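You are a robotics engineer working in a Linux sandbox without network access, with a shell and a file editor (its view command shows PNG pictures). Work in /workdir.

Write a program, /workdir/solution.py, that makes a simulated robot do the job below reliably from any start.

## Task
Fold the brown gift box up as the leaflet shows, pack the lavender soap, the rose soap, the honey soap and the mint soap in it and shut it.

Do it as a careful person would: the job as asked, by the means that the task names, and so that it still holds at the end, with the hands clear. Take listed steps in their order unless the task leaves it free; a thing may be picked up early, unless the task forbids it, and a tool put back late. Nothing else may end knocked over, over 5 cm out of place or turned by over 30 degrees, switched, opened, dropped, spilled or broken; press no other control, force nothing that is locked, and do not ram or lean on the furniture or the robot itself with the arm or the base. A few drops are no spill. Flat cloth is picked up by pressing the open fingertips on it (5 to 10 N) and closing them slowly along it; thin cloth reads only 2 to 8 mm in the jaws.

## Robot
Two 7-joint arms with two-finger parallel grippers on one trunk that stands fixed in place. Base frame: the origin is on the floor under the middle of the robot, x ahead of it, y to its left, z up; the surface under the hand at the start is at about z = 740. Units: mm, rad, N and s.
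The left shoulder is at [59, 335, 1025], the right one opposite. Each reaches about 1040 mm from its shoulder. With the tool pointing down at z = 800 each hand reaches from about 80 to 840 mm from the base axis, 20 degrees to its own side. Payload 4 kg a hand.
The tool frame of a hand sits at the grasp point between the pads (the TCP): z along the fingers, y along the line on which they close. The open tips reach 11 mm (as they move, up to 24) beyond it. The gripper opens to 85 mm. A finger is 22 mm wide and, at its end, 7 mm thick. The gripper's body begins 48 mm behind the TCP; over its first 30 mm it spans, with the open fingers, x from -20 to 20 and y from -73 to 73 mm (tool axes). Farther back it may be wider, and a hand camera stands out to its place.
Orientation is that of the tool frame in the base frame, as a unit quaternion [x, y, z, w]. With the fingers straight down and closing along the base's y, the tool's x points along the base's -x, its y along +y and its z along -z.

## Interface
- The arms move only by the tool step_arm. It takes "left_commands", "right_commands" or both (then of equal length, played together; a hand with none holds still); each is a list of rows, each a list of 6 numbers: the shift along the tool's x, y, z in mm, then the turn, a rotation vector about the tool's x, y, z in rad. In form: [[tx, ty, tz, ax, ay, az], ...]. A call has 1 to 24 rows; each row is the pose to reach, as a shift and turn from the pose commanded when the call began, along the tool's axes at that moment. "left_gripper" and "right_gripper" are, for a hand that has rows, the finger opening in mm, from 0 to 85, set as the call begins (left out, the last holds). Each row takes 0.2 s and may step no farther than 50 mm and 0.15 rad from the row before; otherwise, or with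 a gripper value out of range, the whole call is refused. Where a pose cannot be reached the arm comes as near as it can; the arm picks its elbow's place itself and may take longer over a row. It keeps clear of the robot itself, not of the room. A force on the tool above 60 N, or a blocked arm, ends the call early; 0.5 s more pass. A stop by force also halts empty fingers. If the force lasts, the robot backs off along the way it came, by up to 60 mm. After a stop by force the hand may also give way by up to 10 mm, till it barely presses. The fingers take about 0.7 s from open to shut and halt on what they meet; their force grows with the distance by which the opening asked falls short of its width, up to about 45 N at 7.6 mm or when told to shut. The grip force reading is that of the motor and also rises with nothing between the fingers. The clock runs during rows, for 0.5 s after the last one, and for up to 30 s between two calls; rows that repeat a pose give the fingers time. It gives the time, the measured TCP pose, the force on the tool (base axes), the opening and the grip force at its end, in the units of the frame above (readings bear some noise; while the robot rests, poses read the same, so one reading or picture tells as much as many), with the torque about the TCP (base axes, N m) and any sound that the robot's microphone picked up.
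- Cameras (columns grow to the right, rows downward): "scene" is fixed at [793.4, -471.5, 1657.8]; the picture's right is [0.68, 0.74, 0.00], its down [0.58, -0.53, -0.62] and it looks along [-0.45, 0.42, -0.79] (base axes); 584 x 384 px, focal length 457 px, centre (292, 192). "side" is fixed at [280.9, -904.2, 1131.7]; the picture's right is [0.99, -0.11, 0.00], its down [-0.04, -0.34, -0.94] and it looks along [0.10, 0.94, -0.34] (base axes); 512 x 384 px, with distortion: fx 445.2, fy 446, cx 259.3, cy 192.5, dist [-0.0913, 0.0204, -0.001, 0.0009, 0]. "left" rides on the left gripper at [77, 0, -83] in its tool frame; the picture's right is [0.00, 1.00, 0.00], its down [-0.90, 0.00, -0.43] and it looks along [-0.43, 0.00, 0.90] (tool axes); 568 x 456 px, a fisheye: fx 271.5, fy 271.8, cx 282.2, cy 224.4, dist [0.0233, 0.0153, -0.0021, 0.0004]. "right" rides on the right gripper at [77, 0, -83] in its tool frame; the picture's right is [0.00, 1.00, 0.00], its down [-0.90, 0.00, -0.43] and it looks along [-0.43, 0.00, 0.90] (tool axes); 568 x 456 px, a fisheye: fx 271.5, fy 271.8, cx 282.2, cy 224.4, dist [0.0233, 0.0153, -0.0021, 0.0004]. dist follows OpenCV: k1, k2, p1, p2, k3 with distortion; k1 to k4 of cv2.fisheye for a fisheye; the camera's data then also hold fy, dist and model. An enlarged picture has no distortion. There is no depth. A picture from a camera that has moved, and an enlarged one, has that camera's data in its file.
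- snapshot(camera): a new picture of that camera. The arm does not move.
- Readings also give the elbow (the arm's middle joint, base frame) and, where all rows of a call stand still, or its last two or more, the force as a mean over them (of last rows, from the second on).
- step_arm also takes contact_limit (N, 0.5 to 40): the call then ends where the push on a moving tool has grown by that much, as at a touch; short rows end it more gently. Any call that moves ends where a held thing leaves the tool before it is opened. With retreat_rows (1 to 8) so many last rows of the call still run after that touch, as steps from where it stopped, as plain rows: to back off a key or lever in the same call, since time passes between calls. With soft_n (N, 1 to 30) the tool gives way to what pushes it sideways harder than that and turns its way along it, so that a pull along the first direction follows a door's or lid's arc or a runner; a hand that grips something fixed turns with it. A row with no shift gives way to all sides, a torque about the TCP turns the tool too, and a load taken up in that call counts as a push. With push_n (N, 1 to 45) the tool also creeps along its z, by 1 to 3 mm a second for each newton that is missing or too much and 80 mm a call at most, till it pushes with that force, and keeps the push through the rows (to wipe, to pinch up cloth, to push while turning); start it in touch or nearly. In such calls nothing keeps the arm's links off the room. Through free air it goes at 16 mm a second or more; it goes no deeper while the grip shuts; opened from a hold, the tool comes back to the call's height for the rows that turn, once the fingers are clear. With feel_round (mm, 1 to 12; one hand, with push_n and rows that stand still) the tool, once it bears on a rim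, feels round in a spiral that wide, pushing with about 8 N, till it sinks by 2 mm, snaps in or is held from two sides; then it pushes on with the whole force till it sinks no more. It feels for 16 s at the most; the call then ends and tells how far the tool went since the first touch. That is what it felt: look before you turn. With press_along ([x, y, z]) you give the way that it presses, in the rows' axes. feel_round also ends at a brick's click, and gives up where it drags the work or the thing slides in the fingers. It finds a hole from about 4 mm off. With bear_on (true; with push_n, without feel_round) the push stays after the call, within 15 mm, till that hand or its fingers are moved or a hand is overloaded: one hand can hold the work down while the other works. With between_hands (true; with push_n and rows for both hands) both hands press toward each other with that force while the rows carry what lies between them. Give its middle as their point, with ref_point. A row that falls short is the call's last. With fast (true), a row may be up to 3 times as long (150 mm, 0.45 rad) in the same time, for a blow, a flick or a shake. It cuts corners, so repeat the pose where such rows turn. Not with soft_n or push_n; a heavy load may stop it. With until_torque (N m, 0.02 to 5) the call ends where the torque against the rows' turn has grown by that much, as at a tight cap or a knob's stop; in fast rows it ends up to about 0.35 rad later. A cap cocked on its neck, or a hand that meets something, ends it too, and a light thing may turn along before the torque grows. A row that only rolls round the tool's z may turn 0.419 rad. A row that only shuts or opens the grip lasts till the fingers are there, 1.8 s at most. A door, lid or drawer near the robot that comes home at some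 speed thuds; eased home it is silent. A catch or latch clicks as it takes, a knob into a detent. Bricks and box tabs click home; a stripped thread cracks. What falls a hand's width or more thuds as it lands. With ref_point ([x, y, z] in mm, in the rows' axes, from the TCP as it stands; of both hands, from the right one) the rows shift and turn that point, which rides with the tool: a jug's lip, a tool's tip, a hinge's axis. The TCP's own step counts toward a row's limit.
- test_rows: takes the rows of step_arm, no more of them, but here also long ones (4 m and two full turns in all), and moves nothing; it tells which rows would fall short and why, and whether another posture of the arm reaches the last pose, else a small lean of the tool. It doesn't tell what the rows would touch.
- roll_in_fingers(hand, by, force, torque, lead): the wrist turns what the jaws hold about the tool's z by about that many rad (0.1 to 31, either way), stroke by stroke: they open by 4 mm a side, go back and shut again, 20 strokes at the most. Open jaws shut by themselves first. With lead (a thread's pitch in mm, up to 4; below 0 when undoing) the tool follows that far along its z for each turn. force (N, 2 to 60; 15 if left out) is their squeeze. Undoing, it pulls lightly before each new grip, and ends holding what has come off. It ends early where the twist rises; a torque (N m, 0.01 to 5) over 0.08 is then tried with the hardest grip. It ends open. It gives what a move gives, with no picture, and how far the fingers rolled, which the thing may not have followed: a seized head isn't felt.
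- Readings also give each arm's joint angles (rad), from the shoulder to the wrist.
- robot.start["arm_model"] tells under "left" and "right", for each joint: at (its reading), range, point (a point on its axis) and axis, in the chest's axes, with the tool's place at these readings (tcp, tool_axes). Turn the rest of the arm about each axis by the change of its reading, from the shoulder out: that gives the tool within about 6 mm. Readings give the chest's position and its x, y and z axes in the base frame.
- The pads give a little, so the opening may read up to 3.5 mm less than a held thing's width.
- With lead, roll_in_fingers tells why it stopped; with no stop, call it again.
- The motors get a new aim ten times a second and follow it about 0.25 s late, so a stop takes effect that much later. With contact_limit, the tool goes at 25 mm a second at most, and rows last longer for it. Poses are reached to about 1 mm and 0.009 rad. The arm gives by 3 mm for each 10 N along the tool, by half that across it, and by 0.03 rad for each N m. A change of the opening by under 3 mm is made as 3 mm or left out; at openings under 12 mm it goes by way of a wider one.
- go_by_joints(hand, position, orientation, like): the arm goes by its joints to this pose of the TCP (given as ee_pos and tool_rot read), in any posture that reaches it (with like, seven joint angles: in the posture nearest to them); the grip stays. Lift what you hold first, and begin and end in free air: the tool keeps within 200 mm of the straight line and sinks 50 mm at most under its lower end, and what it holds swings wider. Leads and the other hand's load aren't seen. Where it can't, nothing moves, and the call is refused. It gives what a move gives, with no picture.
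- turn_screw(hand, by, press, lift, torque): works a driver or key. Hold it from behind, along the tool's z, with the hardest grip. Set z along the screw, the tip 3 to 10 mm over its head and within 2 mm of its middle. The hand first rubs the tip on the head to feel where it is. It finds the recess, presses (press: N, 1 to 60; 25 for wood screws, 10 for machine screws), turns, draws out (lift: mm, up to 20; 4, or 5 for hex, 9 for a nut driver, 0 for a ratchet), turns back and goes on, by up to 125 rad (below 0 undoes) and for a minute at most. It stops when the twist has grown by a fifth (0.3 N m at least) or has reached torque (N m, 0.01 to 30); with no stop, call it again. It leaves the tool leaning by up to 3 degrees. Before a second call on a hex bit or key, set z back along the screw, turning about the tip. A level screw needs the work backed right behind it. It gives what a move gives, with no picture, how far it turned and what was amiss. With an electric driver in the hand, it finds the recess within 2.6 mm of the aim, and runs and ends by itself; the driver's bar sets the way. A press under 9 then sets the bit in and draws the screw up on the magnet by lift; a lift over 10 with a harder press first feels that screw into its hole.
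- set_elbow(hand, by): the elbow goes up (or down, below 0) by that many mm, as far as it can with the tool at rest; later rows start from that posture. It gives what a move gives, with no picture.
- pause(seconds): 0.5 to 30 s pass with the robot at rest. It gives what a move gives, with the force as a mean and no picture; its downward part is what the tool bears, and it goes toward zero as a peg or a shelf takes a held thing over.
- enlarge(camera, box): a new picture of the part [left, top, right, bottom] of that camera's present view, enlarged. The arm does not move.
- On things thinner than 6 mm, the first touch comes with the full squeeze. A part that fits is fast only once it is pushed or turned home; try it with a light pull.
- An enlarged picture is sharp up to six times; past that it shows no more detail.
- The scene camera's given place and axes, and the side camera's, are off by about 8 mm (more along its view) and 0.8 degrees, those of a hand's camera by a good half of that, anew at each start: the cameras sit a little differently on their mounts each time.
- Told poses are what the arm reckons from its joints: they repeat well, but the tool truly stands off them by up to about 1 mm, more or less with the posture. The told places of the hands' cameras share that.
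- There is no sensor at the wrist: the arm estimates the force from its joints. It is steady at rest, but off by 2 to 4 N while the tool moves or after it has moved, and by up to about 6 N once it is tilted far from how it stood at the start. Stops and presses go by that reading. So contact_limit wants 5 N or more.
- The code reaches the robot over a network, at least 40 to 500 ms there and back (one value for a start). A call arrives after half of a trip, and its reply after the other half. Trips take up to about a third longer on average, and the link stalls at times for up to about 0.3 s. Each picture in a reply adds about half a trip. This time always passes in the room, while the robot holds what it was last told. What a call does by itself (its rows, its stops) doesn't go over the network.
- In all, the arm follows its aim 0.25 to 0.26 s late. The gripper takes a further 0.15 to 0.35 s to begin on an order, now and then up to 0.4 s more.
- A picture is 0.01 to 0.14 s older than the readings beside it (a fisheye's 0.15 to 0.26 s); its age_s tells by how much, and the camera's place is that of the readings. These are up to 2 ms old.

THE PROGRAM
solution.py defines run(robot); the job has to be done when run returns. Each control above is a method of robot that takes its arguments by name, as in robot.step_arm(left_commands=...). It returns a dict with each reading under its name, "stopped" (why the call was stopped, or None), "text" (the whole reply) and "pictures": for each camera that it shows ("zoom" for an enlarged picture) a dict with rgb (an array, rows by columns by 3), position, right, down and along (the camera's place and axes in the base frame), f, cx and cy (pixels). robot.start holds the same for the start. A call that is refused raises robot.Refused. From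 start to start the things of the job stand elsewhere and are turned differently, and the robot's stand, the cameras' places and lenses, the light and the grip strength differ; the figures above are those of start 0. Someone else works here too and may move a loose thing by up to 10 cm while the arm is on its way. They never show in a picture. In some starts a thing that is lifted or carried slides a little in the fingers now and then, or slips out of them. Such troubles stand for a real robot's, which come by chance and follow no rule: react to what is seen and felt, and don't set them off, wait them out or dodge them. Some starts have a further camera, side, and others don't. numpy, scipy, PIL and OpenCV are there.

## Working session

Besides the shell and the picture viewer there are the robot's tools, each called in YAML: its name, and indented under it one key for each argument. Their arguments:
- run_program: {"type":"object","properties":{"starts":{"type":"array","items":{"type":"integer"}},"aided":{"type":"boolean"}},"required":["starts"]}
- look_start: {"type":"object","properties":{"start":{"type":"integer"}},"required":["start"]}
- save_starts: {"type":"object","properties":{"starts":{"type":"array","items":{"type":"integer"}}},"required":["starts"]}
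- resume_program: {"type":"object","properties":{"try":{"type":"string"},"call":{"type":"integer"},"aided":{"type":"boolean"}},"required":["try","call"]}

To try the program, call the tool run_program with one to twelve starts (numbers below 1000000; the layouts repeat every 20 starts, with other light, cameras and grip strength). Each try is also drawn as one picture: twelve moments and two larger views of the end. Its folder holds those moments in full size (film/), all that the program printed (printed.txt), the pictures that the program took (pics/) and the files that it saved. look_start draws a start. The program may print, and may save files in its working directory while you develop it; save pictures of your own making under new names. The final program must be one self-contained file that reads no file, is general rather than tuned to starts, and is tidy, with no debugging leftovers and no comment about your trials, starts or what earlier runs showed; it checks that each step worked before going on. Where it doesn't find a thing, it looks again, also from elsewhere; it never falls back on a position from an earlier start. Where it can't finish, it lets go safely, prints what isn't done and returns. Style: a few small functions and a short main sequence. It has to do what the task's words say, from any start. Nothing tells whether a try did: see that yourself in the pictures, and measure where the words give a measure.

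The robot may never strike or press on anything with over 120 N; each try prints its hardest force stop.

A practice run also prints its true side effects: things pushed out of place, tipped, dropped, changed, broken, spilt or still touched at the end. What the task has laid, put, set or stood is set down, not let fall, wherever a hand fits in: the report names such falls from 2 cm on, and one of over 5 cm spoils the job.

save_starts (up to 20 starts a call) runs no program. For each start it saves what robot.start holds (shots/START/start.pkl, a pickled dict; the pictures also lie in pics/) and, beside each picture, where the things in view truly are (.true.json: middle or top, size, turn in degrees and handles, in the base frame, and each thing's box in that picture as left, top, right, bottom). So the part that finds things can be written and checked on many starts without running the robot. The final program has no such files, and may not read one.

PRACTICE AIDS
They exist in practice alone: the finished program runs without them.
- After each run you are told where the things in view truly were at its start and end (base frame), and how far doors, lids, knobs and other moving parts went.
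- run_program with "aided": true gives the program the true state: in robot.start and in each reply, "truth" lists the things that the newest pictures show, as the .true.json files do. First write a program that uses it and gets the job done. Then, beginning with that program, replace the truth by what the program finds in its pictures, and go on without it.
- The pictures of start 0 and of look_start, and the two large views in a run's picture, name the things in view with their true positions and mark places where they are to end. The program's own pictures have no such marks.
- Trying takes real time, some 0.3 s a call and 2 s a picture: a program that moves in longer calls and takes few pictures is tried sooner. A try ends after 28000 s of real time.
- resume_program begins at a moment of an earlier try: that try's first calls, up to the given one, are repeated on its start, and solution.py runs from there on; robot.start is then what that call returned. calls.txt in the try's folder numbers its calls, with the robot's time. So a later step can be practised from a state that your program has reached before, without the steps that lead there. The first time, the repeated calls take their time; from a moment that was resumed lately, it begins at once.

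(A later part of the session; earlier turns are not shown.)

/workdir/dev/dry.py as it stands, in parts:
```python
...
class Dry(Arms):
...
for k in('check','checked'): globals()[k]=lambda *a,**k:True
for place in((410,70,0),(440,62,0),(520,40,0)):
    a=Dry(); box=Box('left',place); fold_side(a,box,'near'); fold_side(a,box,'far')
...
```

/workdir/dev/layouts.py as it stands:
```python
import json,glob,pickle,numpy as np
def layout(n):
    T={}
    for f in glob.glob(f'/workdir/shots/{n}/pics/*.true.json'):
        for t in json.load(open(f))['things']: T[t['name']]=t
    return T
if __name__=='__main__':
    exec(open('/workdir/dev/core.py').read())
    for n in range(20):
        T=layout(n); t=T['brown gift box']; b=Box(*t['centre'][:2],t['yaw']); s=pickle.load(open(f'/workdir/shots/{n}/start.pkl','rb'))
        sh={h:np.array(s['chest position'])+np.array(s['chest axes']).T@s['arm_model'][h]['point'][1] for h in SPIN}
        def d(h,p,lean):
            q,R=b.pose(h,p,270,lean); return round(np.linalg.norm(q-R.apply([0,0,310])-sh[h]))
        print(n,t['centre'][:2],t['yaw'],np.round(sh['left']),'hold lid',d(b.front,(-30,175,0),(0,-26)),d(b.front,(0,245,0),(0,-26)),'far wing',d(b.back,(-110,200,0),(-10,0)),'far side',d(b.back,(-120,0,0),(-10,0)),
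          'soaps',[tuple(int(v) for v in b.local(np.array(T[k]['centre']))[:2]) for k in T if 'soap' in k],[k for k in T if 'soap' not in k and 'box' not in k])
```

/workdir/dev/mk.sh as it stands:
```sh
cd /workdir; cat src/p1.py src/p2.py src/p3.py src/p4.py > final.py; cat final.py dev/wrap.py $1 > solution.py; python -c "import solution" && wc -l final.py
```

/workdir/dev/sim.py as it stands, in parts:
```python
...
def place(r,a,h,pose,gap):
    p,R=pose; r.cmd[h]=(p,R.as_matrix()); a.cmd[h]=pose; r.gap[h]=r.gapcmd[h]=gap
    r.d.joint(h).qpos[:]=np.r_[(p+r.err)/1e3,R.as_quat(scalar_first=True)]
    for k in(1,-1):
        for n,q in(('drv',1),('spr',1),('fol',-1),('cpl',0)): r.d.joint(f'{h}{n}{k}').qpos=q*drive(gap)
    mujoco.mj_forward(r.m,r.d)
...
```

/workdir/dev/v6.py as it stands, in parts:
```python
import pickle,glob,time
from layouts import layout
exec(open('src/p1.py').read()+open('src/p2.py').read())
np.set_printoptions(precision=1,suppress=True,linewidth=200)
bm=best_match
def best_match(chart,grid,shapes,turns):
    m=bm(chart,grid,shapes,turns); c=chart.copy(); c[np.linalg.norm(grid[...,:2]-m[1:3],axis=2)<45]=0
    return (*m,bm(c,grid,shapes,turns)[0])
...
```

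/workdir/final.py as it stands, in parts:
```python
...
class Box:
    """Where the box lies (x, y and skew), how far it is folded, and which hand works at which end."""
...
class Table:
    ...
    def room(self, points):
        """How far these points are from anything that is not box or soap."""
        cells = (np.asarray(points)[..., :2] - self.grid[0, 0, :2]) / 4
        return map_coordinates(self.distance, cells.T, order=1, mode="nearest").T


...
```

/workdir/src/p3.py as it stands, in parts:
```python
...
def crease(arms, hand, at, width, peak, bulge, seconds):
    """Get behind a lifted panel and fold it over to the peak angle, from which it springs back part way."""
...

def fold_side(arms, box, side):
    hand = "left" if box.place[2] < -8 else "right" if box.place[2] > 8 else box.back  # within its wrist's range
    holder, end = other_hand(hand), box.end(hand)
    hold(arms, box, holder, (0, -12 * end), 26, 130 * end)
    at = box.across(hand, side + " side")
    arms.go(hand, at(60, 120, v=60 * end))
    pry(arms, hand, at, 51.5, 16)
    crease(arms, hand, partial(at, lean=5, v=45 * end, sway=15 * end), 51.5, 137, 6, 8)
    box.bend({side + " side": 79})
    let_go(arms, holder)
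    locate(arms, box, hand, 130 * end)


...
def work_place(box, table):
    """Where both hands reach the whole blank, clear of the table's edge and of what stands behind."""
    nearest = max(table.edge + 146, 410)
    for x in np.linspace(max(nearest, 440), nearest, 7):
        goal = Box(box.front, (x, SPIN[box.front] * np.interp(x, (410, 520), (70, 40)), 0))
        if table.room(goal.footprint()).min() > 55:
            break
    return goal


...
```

```bash
cd /workdir && python - <<'EOF'
s=open('src/p3.py').read()
s=s.replace("np.interp(x, (410, 520), (70, 40))","np.interp(x, (420, 520), (70, -10))").replace("max(table.edge + 146, 410)","max(table.edge + 146, 420)").replace("max(nearest, 440)","max(nearest, 450)")
s=s.replace('''def fold_side(arms, box, side):
    hand = "left" if box.place[2] < -8 else "right" if box.place[2] > 8 else box.back  # within its wrist's range
''','''def side_hand(box):
    """The hand for a side wall: the one that can turn with a skewed blank, else the one that has more elbow room."""
    _, y, skew = box.place
    return "right" if (skew if abs(skew) > 10 else y) > 0 else "left"


def fold_side(arms, box, side):
    hand = side_hand(box) if side == "near" else box.back
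''')
s=s.replace('''    hand = "left" if box.place[2] < -8 else "right" if box.place[2] > 8 else box.back
''','''    hand = side_hand(box)
''')
s=s.replace('''    crease(arms, hand, partial(at, lean=5, v=45 * end, sway=15 * end), 51.5, 137, 6, 8)''','''    v, sway = (35, 3) if side == "near" else (45, 15)
    crease(arms, hand, partial(at, lean=3, v=v * end, sway=sway * end), 51.5, 137, 6, 8)''')
open('src/p3.py','w').write(s)
s=open('dev/dry.py').read()
s=s.replace("((410,70,0),(440,62,0),(520,40,0))","((420,70,0),(520,-10,0))")
s+='''
from layouts import layout
for n in range(20):
    t=layout(n)['brown gift box']; box=Box('left' if abs(t['yaw'])>90 else 'right',(*t['centre'][:2],(t['yaw']+90)%180-90)); a=Dry(); fold_side(a,box,'near')
    print(n,box.place,side_hand(box),{k[0]:(round(min(v)),round(max(v))) for k,v in a.log.items() if min(v)<285 or max(v)>700})
'''
open('dev/dry.py','w').write(s)
EOF
python dev/dry.py
```

```text
(420, 70, 0) 483 213 23 {('crease', 496): (246, 647), ('crease', 497): (250, 588), ('crease', 500): (270, 589), ('fold_ear', 573): (281, 572), ('fold_front', 604): (286, 295), ('fold_front', 606): (277, 299), ('raise_back', 656): (285, 287), ('raise_back', 658): (285, 291)}
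(520, -10, 0) 484 213 23 {('pry', 481): (346, 714), ('pry', 484): (341, 707)}
0 [520.  71.  -7.] right {}
1 [503.  82.   8.] right {}
2 [564.  49. -10.] right {}
3 [459.  27.  -9.] right {}
4 [556.  10.  -6.] right {}
5 [415. -32.   0.] left {}
6 [440.  -4.  17.] right {}
7 [605.  -7.  10.] left {}
8 [ 385. -134.  -27.] left {'hold': (261, 262), 'let_go': (267, 289)}
9 [612.  56. -18.] left {}
10 [571.  63. -22.] left {}
11 [498.  64. -31.] left {}
12 [536. 161. -25.] left {}
13 [482. -54. -24.] left {}
14 [522. -46.  27.] right {}
15 [514.  32. -19.] left {}
16 [ 474. -105.    1.] left {}
17 [426. 122.  31.] right {}
18 [413.  78.  22.] right {}
19 [454. -37.  -1.] left {}
```

```bash
cd /workdir && sh dev/mk.sh
```

```text
911 final.py
```

run_program:
  starts: [0,9,13]
  aided: true

```text
start 0: the program ran to its end; ended at 159 s after 93 calls; force stops 0; side effects: none; picture: runs/034_start0/film.png
truly, at the start (base frame, mm): brown gift box middle [520.0, 71.0, 741.0], turned 173.0 degrees; lavender soap middle [348.0, 447.0, 749.0], turned -146.0 degrees; brown gift box inside top [520.0, 69.0, 743.0], turned 173.0 degrees; rose soap middle [494.0, 432.0, 749.0], turned -138.0 degrees; honey soap middle [382.0, -273.0, 749.0], turned -62.0 degrees; mint soap middle [422.0, -401.0, 749.0], turned 173.0 degrees; brown gift box lid middle [496.0, -137.0, 741.0], turned to 0.0 degrees (shut 90.0, open 0.0); brown gift box left lid wing middle [586.0, -151.0, 741.0], turned to 0.0 degrees (shut 90.0, open 0.0); brown gift box back wall middle [507.0, -35.0, 741.0], turned to -0.0 degrees (shut 90.0, open 0.0); brown gift box left back ear middle [609.0, -47.0, 741.0], turned to 0.0 degrees (shut 90.0, open 0.0); brown gift box lid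 flap middle [484.0, -233.0, 741.0], turned to 0.0 degrees (shut 90.0, open 0.0); brown gift box right lid wing middle [404.0, -129.0, 741.0], turned to 0.0 degrees (shut 90.0, open 0.0); brown gift box inner wall middle [539.0, 235.0, 741.0], turned to 0.0 degrees (shut 90.0, open 0.0); brown gift box wall top middle [535.0, 206.0, 741.0], turned to -0.0 degrees (shut 90.0, open 0.0); brown gift box right back ear middle [406.0, -23.0, 741.0], turned to 0.0 degrees (shut 90.0, open 0.0); brown gift box front wall middle [532.0, 178.0, 741.0], turned to -0.0 degrees (shut 90.0, open 0.0)
truly, at the end (base frame, mm): brown gift box middle [523.0, 71.0, 742.0], turned 174.0 degrees; lavender soap middle [348.0, 447.0, 749.0], turned -146.0 degrees; brown gift box inside top [523.0, 69.0, 743.0], turned 174.0 degrees; rose soap middle [494.0, 432.0, 749.0], turned -138.0 degrees; honey soap middle [533.0, -398.0, 749.0], turned 0.0 degrees; mint soap middle [422.0, -401.0, 749.0], turned 173.0 degrees; brown gift box right front ear middle [433.0, 187.0, 748.0], turned to 0.0 degrees (shut 90.0, open 0.0); brown gift box inner wall middle [539.0, 235.0, 742.0], turned to -0.0 degrees (shut 90.0, open 0.0); brown gift box right back ear middle [412.0, -26.0, 748.0], turned to 0.0 degrees (shut 90.0, open 0.0); brown gift box right lid wing middle [412.0, -132.0, 742.0], turned to 0.0 degrees (shut 90.0, open 0.0); brown gift box wall top middle [536.0, 206.0, 742.0], turned to -0.0 degrees (shut 90.0, open 0.0); brown gift box lid middle [503.0, -138.0, 741.0], turned to 0.0 degrees (shut 90.0, open 0.0); brown gift box back wall middle [513.0, -36.0, 741.0], turned to -0.0 degrees (shut 90.0, open 0.0); brown gift box front wall middle [534.0, 177.0, 742.0], turned to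 0.0 degrees (shut 90.0, open 0.0); brown gift box lid flap middle [494.0, -234.0, 742.0], turned to 0.0 degrees (shut 90.0, open 0.0); brown gift box left lid wing middle [594.0, -150.0, 742.0], turned to 0.0 degrees (shut 90.0, open 0.0)
truly, parts that move: brown gift box lid turns from 90 (shut) to 0 (open) degrees: 0 at the start, 0 to 0 on the way, 0 at the end; brown gift box left lid wing turns from 90 (shut) to 0 (open) degrees: 0 at the start, 0 to 0 on the way, 0 at the end; brown gift box back wall turns from 90 (shut) to 0 (open) degrees: -0 at the start, -0 to -0 on the way, -0 at the end; brown gift box left back ear turns from 90 (shut) to 0 (open) degrees: 0 at the start, 0 to 0 on the way, 0 at the end; brown gift box lid flap turns from 90 (shut) to 0 (open) degrees: 0 at the start, 0 to 0 on the way, 0 at the end; brown gift box right lid wing turns from 90 (shut) to 0 (open) degrees: 0 at the start, 0 to 0 on the way, 0 at the end; brown gift box inner wall turns from 90 (shut) to 0 (open) degrees: 0 at the start, 0 to 0 on the way, -0 at the end; brown gift box wall top turns from 90 (shut) to 0 (open) degrees: -0 at the start, -0 to -0 on the way, -0 at the end
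slide: the blank did not follow
slide: the blank did not follow
slide: the blank did not follow
not done: the blank did not follow

start 9: the program ran to its end; ended at 198 s after 93 calls; force stops 0; side effects: none; picture: runs/034_start9/film.png
truly, at the start (base frame, mm): brown gift box middle [612.0, 56.0, 741.0], turned 162.0 degrees; lavender soap middle [653.0, 399.0, 749.0], turned 107.0 degrees; brown gift box inside top [612.0, 55.0, 743.0], turned 162.0 degrees; rose soap middle [527.0, 395.0, 749.0], turned -163.0 degrees; honey soap middle [818.0, -217.0, 749.0], turned -115.0 degrees; mint soap middle [422.0, -303.0, 749.0], turned 85.0 degrees; brown gift box right front ear middle [548.0, 190.0, 741.0], turned to -0.0 degrees (shut 90.0, open 0.0); brown gift box lid flap middle [520.0, -236.0, 741.0], turned to 0.0 degrees (shut 90.0, open 0.0); brown gift box lid middle [549.0, -143.0, 741.0], turned to 0.0 degrees (shut 90.0, open 0.0); brown gift box right lid wing middle [461.0, -119.0, 741.0], turned to 0.0 degrees (shut 90.0, open 0.0); brown gift box right side middle [515.0, 87.0, 741.0], turned to -0.0 degrees (shut 90.0, open 0.0); brown gift box left lid wing middle [636.0, -174.0, 741.0], turned to 0.0 degrees (shut 90.0, open 0.0); brown gift box wall top middle [654.0, 186.0, 741.0], turned to -0.0 degrees (shut 90.0, open 0.0); brown gift box front wall middle [645.0, 159.0, 741.0], turned to -0.0 degrees (shut 90.0, open 0.0); brown gift box inner wall middle [662.0, 213.0, 741.0], turned to 0.0 degrees (shut 90.0, open 0.0); brown gift box back wall middle [580.0, -46.0, 741.0], turned to -0.0 degrees (shut 90.0, open 0.0)
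truly, at the end (base frame, mm): brown gift box middle [617.0, 55.0, 742.0], turned 162.0 degrees; lavender soap middle [653.0, 399.0, 749.0], turned 107.0 degrees; brown gift box inside top [617.0, 53.0, 743.0], turned 162.0 degrees; rose soap middle [527.0, 395.0, 749.0], turned -163.0 degrees; honey soap middle [818.0, -217.0, 749.0], turned -115.0 degrees; mint soap middle [427.0, -446.0, 749.0], turned 180.0 degrees; brown gift box lid flap middle [522.0, -236.0, 741.0], turned to 0.0 degrees (shut 90.0, open 0.0); brown gift box right side middle [520.0, 87.0, 742.0], turned to 0.0 degrees (shut 90.0, open 0.0); brown gift box lid middle [552.0, -144.0, 742.0], turned to -0.0 degrees (shut 90.0, open 0.0); brown gift box right front ear middle [554.0, 189.0, 742.0], turned to 0.0 degrees (shut 90.0, open 0.0); brown gift box right lid wing middle [464.0, -119.0, 742.0], turned to 0.0 degrees (shut 90.0, open 0.0); brown gift box left lid wing middle [638.0, -175.0, 742.0], turned to 0.0 degrees (shut 90.0, open 0.0); brown gift box right back ear middle [487.0, -15.0, 742.0], turned to 0.1 degrees (shut 90.0, open 0.0); brown gift box front wall middle [651.0, 157.0, 742.0], turned to 0.0 degrees (shut 90.0, open 0.0); brown gift box wall top middle [660.0, 184.0, 742.0], turned to -0.0 degrees (shut 90.0, open 0.0); brown gift box inner wall middle [668.0, 212.0, 742.0], turned to -0.0 degrees (shut 90.0, open 0.0)
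truly, parts that move: brown gift box right front ear turns from 90 (shut) to 0 (open) degrees: -0 at the start, -0 to -0 on the way, 0 at the end; brown gift box lid flap turns from 90 (shut) to 0 (open) degrees: 0 at the start, 0 to 0 on the way, 0 at the end; brown gift box lid turns from 90 (shut) to 0 (open) degrees: 0 at the start, 0 to 0 on the way, -0 at the end; brown gift box right lid wing turns from 90 (shut) to 0 (open) degrees: 0 at the start, 0 to 0 on the way, 0 at the end; brown gift box right side turns from 90 (shut) to 0 (open) degrees: -0 at the start, -0 to -0 on the way, 0 at the end; brown gift box left lid wing turns from 90 (shut) to 0 (open) degrees: 0 at the start, 0 to 0 on the way, 0 at the end; brown gift box wall top turns from 90 (shut) to 0 (open) degrees: -0 at the start, -0 to -0 on the way, -0 at the end; brown gift box front wall turns from 90 (shut) to 0 (open) degrees: -0 at the start, -0 to -0 on the way, 0 at the end
slide: the blank did not follow
slide: the blank did not follow
slide: the blank did not follow
not done: the blank did not follow

start 13: the program ran to its end; ended at 176 s after 108 calls; force stops 0; side effects: none; picture: runs/034_start13/film.png
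truly, at the start (base frame, mm): brown gift box middle [482.0, -54.0, 741.0], turned -24.0 degrees; lavender soap middle [387.0, 183.0, 749.0], turned 94.0 degrees; brown gift box inside top [483.0, -52.0, 743.0], turned -24.0 degrees; rose soap middle [428.0, 266.0, 749.0], turned -72.0 degrees; honey soap middle [572.0, -320.0, 749.0], turned -61.0 degrees; mint soap middle [562.0, -434.0, 749.0], turned 31.0 degrees; brown gift box right front ear middle [531.0, -194.0, 741.0], turned to -0.0 degrees (shut 90.0, open 0.0); brown gift box left back ear middle [433.0, 86.0, 741.0], turned to 0.0 degrees (shut 90.0, open 0.0); brown gift box inner wall middle [414.0, -204.0, 741.0], turned to 0.0 degrees (shut 90.0, open 0.0); brown gift box wall top middle [426.0, -178.0, 741.0], turned to -0.0 degrees (shut 90.0, open 0.0); brown gift box front wall middle [438.0, -151.0, 741.0], turned to -0.0 degrees (shut 90.0, open 0.0); brown gift box left lid wing middle [486.0, 178.0, 741.0], turned to 0.0 degrees (shut 90.0, open 0.0); brown gift box back wall middle [526.0, 44.0, 741.0], turned to -0.0 degrees (shut 90.0, open 0.0); brown gift box lid middle [568.0, 137.0, 741.0], turned to 0.0 degrees (shut 90.0, open 0.0); brown gift box left side middle [389.0, -12.0, 741.0], turned to -0.0 degrees (shut 90.0, open 0.0); brown gift box right side middle [575.0, -96.0, 741.0], turned to -0.0 degrees (shut 90.0, open 0.0)
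truly, at the end (base frame, mm): brown gift box middle [486.0, -55.0, 742.0], turned -25.0 degrees; lavender soap middle [401.0, 406.0, 749.0], turned 0.0 degrees; brown gift box inside top [486.0, -53.0, 743.0], turned -25.0 degrees; rose soap middle [509.0, 406.0, 749.0], turned 0.0 degrees; honey soap middle [572.0, -320.0, 749.0], turned -61.0 degrees; mint soap middle [562.0, -434.0, 749.0], turned 31.0 degrees; brown gift box inner wall middle [416.0, -204.0, 742.0], turned to -0.0 degrees (shut 90.0, open 0.0); brown gift box left back ear middle [438.0, 85.0, 742.0], turned to 0.0 degrees (shut 90.0, open 0.0); brown gift box wall top middle [428.0, -178.0, 742.0], turned to -0.0 degrees (shut 90.0, open 0.0); brown gift box right front ear middle [533.0, -195.0, 742.0], turned to 0.0 degrees (shut 90.0, open 0.0); brown gift box front wall middle [440.0, -152.0, 742.0], turned to 0.1 degrees (shut 90.0, open 0.0); brown gift box back wall middle [531.0, 42.0, 742.0], turned to -0.0 degrees (shut 90.0, open 0.0); brown gift box left lid wing middle [492.0, 176.0, 742.0], turned to 0.0 degrees (shut 90.0, open 0.0); brown gift box lid middle [574.0, 135.0, 741.0], turned to 0.0 degrees (shut 90.0, open 0.0); brown gift box left side middle [393.0, -12.0, 742.0], turned to 0.0 degrees (shut 90.0, open 0.0); brown gift box left front ear middle [348.0, -110.0, 742.0], turned to 0.0 degrees (shut 90.0, open 0.0)
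truly, parts that move: brown gift box right front ear turns from 90 (shut) to 0 (open) degrees: -0 at the start, -0 to -0 on the way, 0 at the end; brown gift box left back ear turns from 90 (shut) to 0 (open) degrees: 0 at the start, 0 to 0 on the way, 0 at the end; brown gift box inner wall turns from 90 (shut) to 0 (open) degrees: 0 at the start, 0 to 0 on the way, -0 at the end; brown gift box wall top turns from 90 (shut) to 0 (open) degrees: -0 at the start, -0 to -0 on the way, -0 at the end; brown gift box front wall turns from 90 (shut) to 0 (open) degrees: -0 at the start, -0 to 0.1 on the way, 0.1 at the end; brown gift box left lid wing turns from 90 (shut) to 0 (open) degrees: 0 at the start, 0 to 0 on the way, 0 at the end; brown gift box back wall turns from 90 (shut) to 0 (open) degrees: -0 at the start, -0 to -0 on the way, -0 at the end; brown gift box lid turns from 90 (shut) to 0 (open) degrees: 0 at the start, 0 to 0 on the way, 0 at the end
slide: the blank did not follow
slide: the blank did not follow
slide: the blank did not follow
not done: the blank did not follow
```

```bash
cd /workdir; ls; ls dev src
```

```text
dev
final.py
pics
runs
shots
solution.py
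src
start0
dev:
core.py
dry.py
e1.py
e2.py
e3.py
e4.py
geom.py
layouts.py
lg.py
lib.py
mk.sh
r1.py
rect.py
s1.pkl
s2.pkl
s3.pkl
sim.py
steps.py
t1.py
t2.py
t3.py
t4.py
t5.py
t6.py
t7.py
t8.py
t9.py
tile.py
tops.py
tops2.py
v1.py
v2.py
v3.py
v4.py
v5.py
v6.py
wrap.py

src:
p1.py
p2.py
p3.py
p4.py
```

```bash
cd /workdir; cat src/p1.py src/p2.py
```

```text
"""Fold the flat gift box, pack the four soaps in it and shut it.

Lengths are in mm and angles in degrees. The box's own frame has its origin on the table under the
middle of the bottom panel, x towards the robot, y towards the lid and z up.
"""
import re
from functools import partial

import cv2
import numpy as np
from scipy.ndimage import distance_transform_edt, map_coordinates
from scipy.optimize import least_squares
from scipy.spatial import KDTree
from scipy.spatial.transform import Rotation

TABLE = 740.0
UP = np.array([0.0, 0.0, 1.0])
SPIN = {"left": 1, "right": -1}  # the side of each hand, and the way that its wrist unwinds
LAST_TURN = 283  # the wrist's stop lies just beyond this
SIDES = {"near": 1, "far": -1}  # the sign of x at the two sides of the box
BARE, CARD = 0.08, 0.17  # the redness below which a pixel is table, and above which it is card
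SOAP_SEEN = 0.14  # the least score of a true match
SOAPS = {  # redness, blueness and brightness relative to the table, and how much they vary
    "lavender": ((0.27, 0.36, 0.0), (0.1, 0.1, 0.3)),
    "rose": ((0.36, 0.13, 0.15), (0.09, 0.08, 0.3)),
    "honey": ((0.22, -0.5, 0.27), (0.09, 0.13, 0.3)),
    "mint": ((-0.03, -0.09, 0.27), (0.05, 0.04, 0.2))}
SLOTS = ((28.5, -30), (28.5, 33), (-28.5, -30), (-28.5, 33))  # where they go in the box


class Failed(Exception):
    """A step did not work."""


# ---------------------------------------------------------------- the arms

def cos_sin(angle):
    return np.array([np.cos(np.radians(angle)), np.sin(np.radians(angle))])


def other_hand(hand):
    return "right" if hand == "left" else "left"


def tip_reach(gap):
    """How far the fingertips reach beyond the TCP at this opening."""
    return np.sqrt(57.5 ** 2 - (gap / 2 - 5.5) ** 2) - 33


def rotation(hand, pose):
    """The tool's rotation at a pose [x, y, z, turn, tilt about x, tilt about y] of the base frame.

    Untilted, the fingers point down; the camera faces the robot at turn 0 and its own side at 270.
    """
    tilt = Rotation.from_rotvec([*pose[4:], 0], degrees=True)
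    return tilt * Rotation.from_euler("z", SPIN[hand] * pose[3], degrees=True) * Rotation.from_quat([0, 1, 0, 0])


def upright(x, y, height, turn=270):
    return np.array([x, y, TABLE + height, turn, 0, 0])


class Arms:
    """Moves the two hands from pose to pose."""

    def __init__(self, robot):
        self.robot = robot
        self.reading = robot.start
        self.aim = {hand: self.pose(hand) for hand in SPIN}
        self.clicks = 0
        self.mount = {hand: np.zeros(6) for hand in SPIN}  # how far each camera is off its told place

    def pose(self, hand):
        """The measured pose; the last joint tells how far the wrist is wound up."""
        tool = Rotation.from_quat(self.reading[hand + "_tool_rot"])
        tilt = Rotation.align_vectors(tool.apply(UP), -UP)[0]
        x, y, _ = (tilt.inv() * tool).apply([-1, 0, 0])
        turn = SPIN[hand] * np.degrees(np.arctan2(y, x))
        turn += 360 * round((150 - np.degrees(self.reading[hand + "_joint angles"][6]) - turn) / 360)
        return np.r_[self.reading[hand + "_ee_pos"], turn, tilt.as_rotvec(degrees=True)[:2]]

    def push(self, hand):
        """How hard the hand bears down."""
        return self.reading[hand + "_ft_force"][2]

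    def gap(self, hand):
        return self.reading[hand + "_finger_gap"]

    def rows(self, hand, way, step):
        """Cut a way into poses that lie a step apart at the most."""
        poses = []
        for start, end in zip([self.aim[hand], *way], way):
            change = end - start
            steps = max(np.linalg.norm(change[:3]) / step, np.linalg.norm(change[3:]) / 8.2, 1)
            poses += list(np.linspace(start, end, int(np.ceil(steps)) + 1)[1:])
        return poses

    def play(self, rows, options):
        """One call of step_arm; gives the reason if it was stopped."""
        for hand, poses in rows.items():
            back = rotation(hand, self.aim[hand]).inv()
            options[hand + "_commands"] = [
                np.r_[back.apply(p[:3] - self.aim[hand][:3]), (back * rotation(hand, p)).as_rotvec()].tolist()
                for p in poses]
        self.reading = self.robot.step_arm(**options)
        self.clicks += self.reading["text"].count("click")
        for hand in SPIN:
            if self.reading["stopped"] or hand + " hand out of reach" in self.reading["text"]:
                self.aim[hand] = self.pose(hand)
            elif hand in rows:
                self.aim[hand] = rows[hand][-1]
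        return self.reading["stopped"]

    def move(self, ways, step=40, grip=None, **limits):
        """Move one hand or both along their ways; raises Failed where they meet something hard."""
        rows = {hand: self.rows(hand, way, step) for hand, way in ways.items()}
        count = max(map(len, rows.values()))
        rows = {hand: poses + poses[-1:] * (count - len(poses)) for hand, poses in rows.items()}
        idle = {hand: [aim] for hand, aim in self.aim.items() if hand not in ways}
        options = {hand + "_gripper": float(grip) for hand in ways if grip is not None} | limits
        stop = self.play({hand: poses[:24] for hand, poses in rows.items()}, options)
        done = 24
        if stop and "left the tool" not in stop:
            raise Failed(stop)
        if stop:  # whatever slips off the fingers stops both arms: take both ways up again
            done = int(re.search(r"row (\d+)", stop)[1]) - 1
            if idle:
                self.move(idle, 8)
        if done < count:
            self.move({hand: poses[done:] for hand, poses in rows.items()}, step + 1, **limits)

    def go(self, hand, *way, **options):
        self.move({hand: list(way)}, **options)

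    def grip(self, hand, gap, pose=None, rows=3):
        self.go(hand, *[self.aim[hand] if pose is None else pose] * rows, grip=gap)

    def above(self, hand, height=110):
        """The hand's pose, raised to this height if it is lower."""
        pose = self.aim[hand].copy()
        pose[2] = max(pose[2], TABLE + height)
        return pose

    def wait(self, seconds):
        self.robot.pause(seconds=seconds)

    def view(self, hand):
        self.wait(0.6)  # for the arm to settle
        return View(self.robot.snapshot(camera=hand)["pictures"][hand], self.mount[hand])


# ---------------------------------------------------------------- the box

def strip(half, y0, y1, end=None):
    return [(-half, y0), (half, y0), (end or half, y1), (-(end or half), y1)]


def cut_blank():
    """Each panel of the flat blank: its parent, a point of its crease, the way out from there, its outline."""
    panels = {
        "bottom": (None, (0, 0), (0, 0), strip(76.5, -81.6, 81.5)),
        "front wall": ("bottom", (0, -81.6), (0, -1), strip(78, -81.6, -132.8)),
        "wall top": ("front wall", (0, -132.8), (0, -1), strip(73.5, -132.8, -139.6)),
        "inner wall": ("wall top", (0, -139.6), (0, -1), strip(73.5, -139.6, -188.5, 71)),
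        "back wall": ("bottom", (0, 81.5), (0, 1), strip(76.5, 81.5, 132.5)),
        "lid": ("back wall", (0, 132.5), (0, 1), strip(72.5, 132.5, 285.6)),
        "flap": ("lid", (0, 285.6), (0, 1), strip(67.5, 285.6, 328, 56))}
    wall = [(76.5, -78.3), (128, -78.3), (128, 78.2), (76.5, 78.2)]
    front_ear = [(79.4, -78.3), (125.5, -78.3), (125.5, -119), (115.5, -138.5), (79.4, -138.5)]
    back_ear = [(80, 78.2), (125.5, 78.2), (125.5, 109), (116, 129), (80, 129)]
    wing = [(72, 137.5), (80, 138.5), (90, 144.5), (101, 156.5), (109, 170), (115.5, 184), (115.5, 260), (72, 277)]
    for side, x in SIDES.items():
        panels[side + " side"] = ("bottom", (76.5 * x, 0), (x, 0), np.multiply(wall, (x, 1)))
        panels[side + " front ear"] = (side + " side", (0, -78.3), (0, -1), np.multiply(front_ear, (x, 1)))
        panels[side + " back ear"] = (side + " side", (0, 78.2), (0, 1), np.multiply(back_ear, (x, 1)))
        panels[side + " wing"] = ("lid", (72 * x, 205), (x, 0), np.multiply(wing, (x, 1)))
    return panels


PANELS = cut_blank()


class Box:
    """Where the box lies (x, y and skew), how far it is folded, and which hand works at which end."""

    def __init__(self, front, place):
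        self.front, self.back = front, other_hand(front)
        self.place = np.array(place, float)
        self.angles = dict.fromkeys(PANELS, 0.0)
        self.loose = set()  # panels whose angle is only known roughly

    def bend(self, angles, loose=True):
        self.angles |= angles
        self.loose = self.loose | angles.keys() if loose else self.loose - angles.keys()

    def sure(self, panel="bottom"):
        """The panels whose place is known exactly."""
        below = [self.sure(child) for child in PANELS if PANELS[child][0] == panel]
        return set() if panel in self.loose else {panel}.union(*below)

    def axes(self):
        c, s = cos_sin(self.place[2])
        return np.array([[-c, -s, 0], np.multiply([s, -c, 0], SPIN[self.front]), UP])

    def world(self, points):
        return np.asarray(points) @ self.axes() + [*self.place[:2], TABLE]

    def local(self, points):
        return (np.asarray(points) - [*self.place[:2], TABLE]) @ self.axes().T

    def end(self, hand):
        """The sign of y at this hand's end of the box."""
        return 1 if hand == self.back else -1

    def pose(self, hand, point, lean=(0, 0), gap=0, turn=270, edge=(0, 0)):
        """The pose that brings the fingertips, or a spot off their middle by edge, to a point of the box's frame."""
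        x, y, _ = self.axes()
        about_y, about_x = Rotation.from_rotvec([np.cross(UP, x) * lean[0], np.cross(UP, y) * lean[1]], degrees=True)
        leaning = about_y * about_x
        tilt = Rotation.align_vectors(leaning.apply(UP), UP)[0]
        turn += SPIN[hand] * (self.place[2] + (tilt.inv() * leaning).as_rotvec(degrees=True)[2])
        tcp = self.world(point) - leaning.apply([*edge, -tip_reach(gap)] @ self.axes())
        return np.r_[tcp, min(turn, LAST_TURN), tilt.as_rotvec(degrees=True)[:2]]

    def across(self, hand, panel, edge=True):
        """Poses of the shut fingers across a panel's crease: u out from it, z up, v along it."""
        crease, out = map(np.array, PANELS[panel][1:3])
        along = np.abs(out[::-1])

        def at(u, z, lean=2, v=0, sway=0):
            point = [*(crease + u * out + v * along), z]
            return self.pose(hand, point, lean * out + sway * along, edge=-out * (6.3, 11) * edge)
        return at

    def rim(self, panel):
        """Points round a panel, on its two faces, as it is folded now."""
        corners = np.array(PANELS[panel][3], float)
        ring = np.vstack([np.linspace(a, b, int(np.linalg.norm(b - a) / 5) + 1, endpoint=False)
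                          for a, b in zip(corners, np.roll(corners, -1, axis=0))])
        points = np.vstack([np.c_[ring, np.full(len(ring), z)] for z in (0, 3)])
        while panel:
            parent, crease, out, _ = PANELS[panel]
            fold = Rotation.from_rotvec(np.cross([*out, 0], UP) * self.angles[panel], degrees=True)
            points = fold.apply(points - [*crease, 1.5]) + [*crease, 1.5]
            panel = parent
        return points.reshape(2, -1, 3)

    def footprint(self):
        """Points round all panels, on the table."""
        return self.world(np.vstack([self.rim(panel)[0] for panel in PANELS]))[:, :2]


# ---------------------------------------------------------------- seeing

class View:
    """A hand camera's picture; its colours are redness, blueness and brightness, relative to the table's."""

    def __init__(self, picture, mount):
        self.picture, self.mount = picture, mount
        red, green, blue = cv2.split(np.log(cv2.GaussianBlur(picture["rgb"].astype(np.float32), (0, 0), 0.8) + 1))
        colours = np.dstack([red - green, blue - green, green])
        lit = green > np.log(45)
        ahead = colours[:290][lit[:290]]  # the fingers fill the rows below
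        table = np.median(ahead[ahead[:, 0] < np.percentile(ahead[:, 0], 8) + 0.07], axis=0)
        self.colours = np.where(lit[..., None], colours - table, np.nan)

    def pixels(self, points):
        p = self.picture
        rays = (points.reshape(-1, 3) - p["position"]) @ np.transpose([p["right"], p["down"], p["along"]])
        x, y, z = Rotation.from_rotvec(self.mount[3:], degrees=True).apply(rays - self.mount[:3]).T
        off = np.hypot(x, y) + 1e-9
        angle = np.arctan2(off, z)
        scale = angle * np.polyval([*p["dist"][::-1], 1], angle ** 2) / off
        return np.c_[p["cx"] + p["f"] * scale * x, p["cy"] + p["fy"] * scale * y].reshape(*points.shape[:-1], 2)

    def colour(self, pixels, channel=0):
        """NaN where the picture is dark or ends."""
        return map_coordinates(self.colours[..., channel], pixels.T[::-1], order=1, cval=np.nan).T


def table_grid(cell, x=(150, 950), y=(-650, 650), height=0):
    xs, ys = np.meshgrid(np.arange(*x, cell), np.arange(*y, cell), indexing="ij")
    return np.dstack([xs, ys, np.full(xs.shape, TABLE + height)])


def silhouette(box, view, panels):
    """The points of these panels' rims that stand against the table: in the box's frame, in the picture,
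    and their outward directions there."""
    cover = np.zeros(view.colours.shape[:2], np.uint8)
    found = []
    for panel in PANELS:
        rim = box.rim(panel)
        faces = view.pixels(box.world(rim))
        for face in faces:
            cv2.fillPoly(cover, [np.round(face * 8).astype(np.int32)], 1, shift=3)
        if panel in panels:
            middle = faces.mean(axis=0)
            outward = (np.roll(middle, 1, axis=0) - np.roll(middle, -1, axis=0))[:, ::-1] * [1, -1]
            outward *= np.sign(np.sum(outward * (middle - middle.mean(axis=0))))
            outward /= np.linalg.norm(outward, axis=1, keepdims=True) + 1e-9
            outer = np.argmax(np.sum(faces * outward, axis=2), axis=0), np.arange(len(middle))
            found.append(np.c_[rim[outer], faces[outer], outward])
    points, pixels, outward = np.split(np.vstack(found), [3, 5], axis=1)
    clear = sum(map_coordinates(cover, (pixels + d * outward).T[::-1], order=0, cval=1) for d in (3, 7)) == 0
    return points[clear], pixels[clear], outward[clear]


def card_edges(box, view, reach):
    """Where card meets table in the picture, within reach pixels of the rims of the panels that are not loose."""
    points, pixels, outward = silhouette(box, view, box.sure())
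    shifts = np.arange(-reach - 3, reach + 3.1, 0.25)
    red = view.colour(pixels[:, None] + shifts[:, None] * outward[:, None])
    inside, outside = red[:, :-24], red[:, 24:]
    crossing = (inside > CARD) & (outside < BARE) & (red[:, 12:-12] > (inside + outside) / 2)
    last = crossing.shape[1] - 1 - np.argmax(crossing[:, ::-1], axis=1)
    seen = crossing.any(axis=1) & ~crossing[:, -1]
    return points[seen], (pixels + (shifts[last + 12, None] + 0.125) * outward)[seen], outward[seen]


def fit_box(box, views, mounts=()):
    """Fit the box's place, and these camera mounts, to the card's edges; tells whether they pin it down."""
    def misses(values):
        box.place = values[:3].copy()
        for mount, part in zip(mounts, values[3:].reshape(-1, 6)):
            mount[:] = part
        return np.concatenate([np.sum((view.pixels(box.world(points)) - pixels) * outward, axis=1)
                               for view, (points, pixels, outward) in zip(views, edges)]
                              + [mount / [4, 4, 8, 0.4, 0.4, 0.4] for mount in mounts] + [(values[:3] - start) / 30])

    start = box.place.copy()
    for reach in (18, 12, 6, 3):
        edges = [card_edges(box, view, reach) for view in views]
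        fit = least_squares(misses, np.concatenate([box.place, *mounts]), loss="cauchy", f_scale=reach / 5)
        misses(fit.x)
    doubt = np.sqrt(np.diag(np.linalg.inv(fit.jac[:, :3].T @ fit.jac[:, :3])))
    return doubt.max() < 0.6 and min(card_share(box, view, box.sure()) for view in views) > 0.88


def card_share(box, view, panels):
    """How much of the rim of these panels is card rather than table, just inside its edge."""
    _, pixels, outward = silhouette(box, view, panels)
    red = view.colour(pixels - 3 * outward)
    return (np.sum(red > CARD) + 1) / (np.sum(red > CARD) + np.sum(red < BARE) + 1)


def best_match(chart, grid, shapes, turns):
    """The best (score, x, y, turn) for weighted polygons on a chart of the table."""
    cell = grid[1, 0, 0] - grid[0, 0, 0]
    half = int(max(np.linalg.norm(corners, axis=1).max() for corners, _ in shapes) / cell) + 1
    padded = np.pad(chart.astype(np.float32), half)
    matches = []
    for turn in turns:
        c, s = cos_sin(turn)
        pattern = np.zeros((2 * half + 1,) * 2, np.float32)
        for corners, weight in shapes:
            cv2.fillPoly(pattern, [np.round((corners @ [[s, c], [c, -s]] / cell + half) * 8).astype(np.int32)], weight,
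                         shift=3)
        pattern /= np.where(pattern > 0, pattern[pattern > 0].sum(), -pattern[pattern < 0].sum())
        _, score, _, (column, row) = cv2.minMaxLoc(cv2.matchTemplate(padded, pattern, cv2.TM_CCORR))
        matches.append((score, *grid[row, column, :2], turn))
    return max(matches)


def search_box(box, views, turns):
    """Roughly where the box lies and by how much it is turned from its last skew, from its outline alone."""
    grid = table_grid(4)
    red = np.array([view.colour(view.pixels(grid)) for view in views])
    chart = np.where((red < BARE).any(axis=0), -1, (red > CARD).any(axis=0))
    eye = views[0].picture["position"]
    rims = [box.world(box.rim(panel)[0]) for panel in PANELS]
    shadows = [(eye + (rim - eye) * (eye[2] - TABLE) / (eye[2] - rim[:, 2:]))[:, :2] - box.place[:2] for rim in rims]
    margins = [(shadow + 16 * cos_sin(way), -1) for shadow in shadows for way in range(0, 360, 45)]
    return best_match(chart, grid, margins + [(shadow, 1) for shadow in shadows], turns)[1:]


def find_soap(name, views, grid):
    """The best (score, x, y, direction of its length) for a soap: two coloured ends and a white band."""
    colour, spread = SOAPS[name]
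    likeness = []
    for view in views:
        colours = np.dstack([view.colour(view.pixels(grid), channel) for channel in range(3)])
        table = np.where(colours[..., :1] < CARD, np.clip(colours * 200 + 128.5, 0, 255), 128).astype(np.uint8)
        around = cv2.medianBlur(table, int(55 / (grid[1, 0, 0] - grid[0, 0, 0])) * 2 + 1) / 200 - 0.64
        likeness.append(np.exp(-np.sum(((colours - around - colour) / spread) ** 2, axis=2) / 2))
    chart = np.nansum(likeness, axis=0) / np.maximum(np.isfinite(likeness).sum(axis=0), 1)
    shapes = [(np.array(strip(x, -y, y)), weight) for x, y, weight in ((37, 29, -1), (27, 19.5, 1), (9, 19.5, -2))]
    return best_match(chart, grid, shapes, range(0, 180, 3))


class Table:
    """What lies round the box: the table's near edge, things that the hands must avoid, and the soaps."""

    def __init__(self, views, box):
        self.grid = table_grid(4)
        found = {name: find_soap(name, views, table_grid(2.5, height=19)) for name in SOAPS}
        self.soaps = {name: np.array(match[1:]) for name, match in found.items() if match[0] > SOAP_SEEN}
        free = (np.array([view.colour(view.pixels(self.grid)) for view in views]) < BARE).any(axis=0)
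        free = cv2.morphologyEx(free.astype(np.uint8), cv2.MORPH_OPEN, np.ones((5, 5), np.uint8)) > 0
        self.edge = np.median(self.grid[np.argmax(free, axis=0), 0, 0])
        flat = box.local(self.grid)[..., :2]
        for _, _, _, corners in PANELS.values():
            free |= np.all((flat > np.min(corners, axis=0) - 9) & (flat < np.max(corners, axis=0) + 9), axis=2)
        for soap in self.soaps.values():
            free |= np.linalg.norm(self.grid[..., :2] - soap[:2], axis=2) < 44
        free = cv2.morphologyEx(free.astype(np.uint8), cv2.MORPH_CLOSE, np.ones((7, 7), np.uint8)) > 0
        self.distance = 4 * distance_transform_edt(free | (self.grid[..., 0] < self.edge + 60))

    def room(self, points):
        """How far these points are from anything that is not box or soap."""
        cells = (np.asarray(points)[..., :2] - self.grid[0, 0, :2]) / 4
        return map_coordinates(self.distance, cells.T, order=1, mode="nearest").T
```

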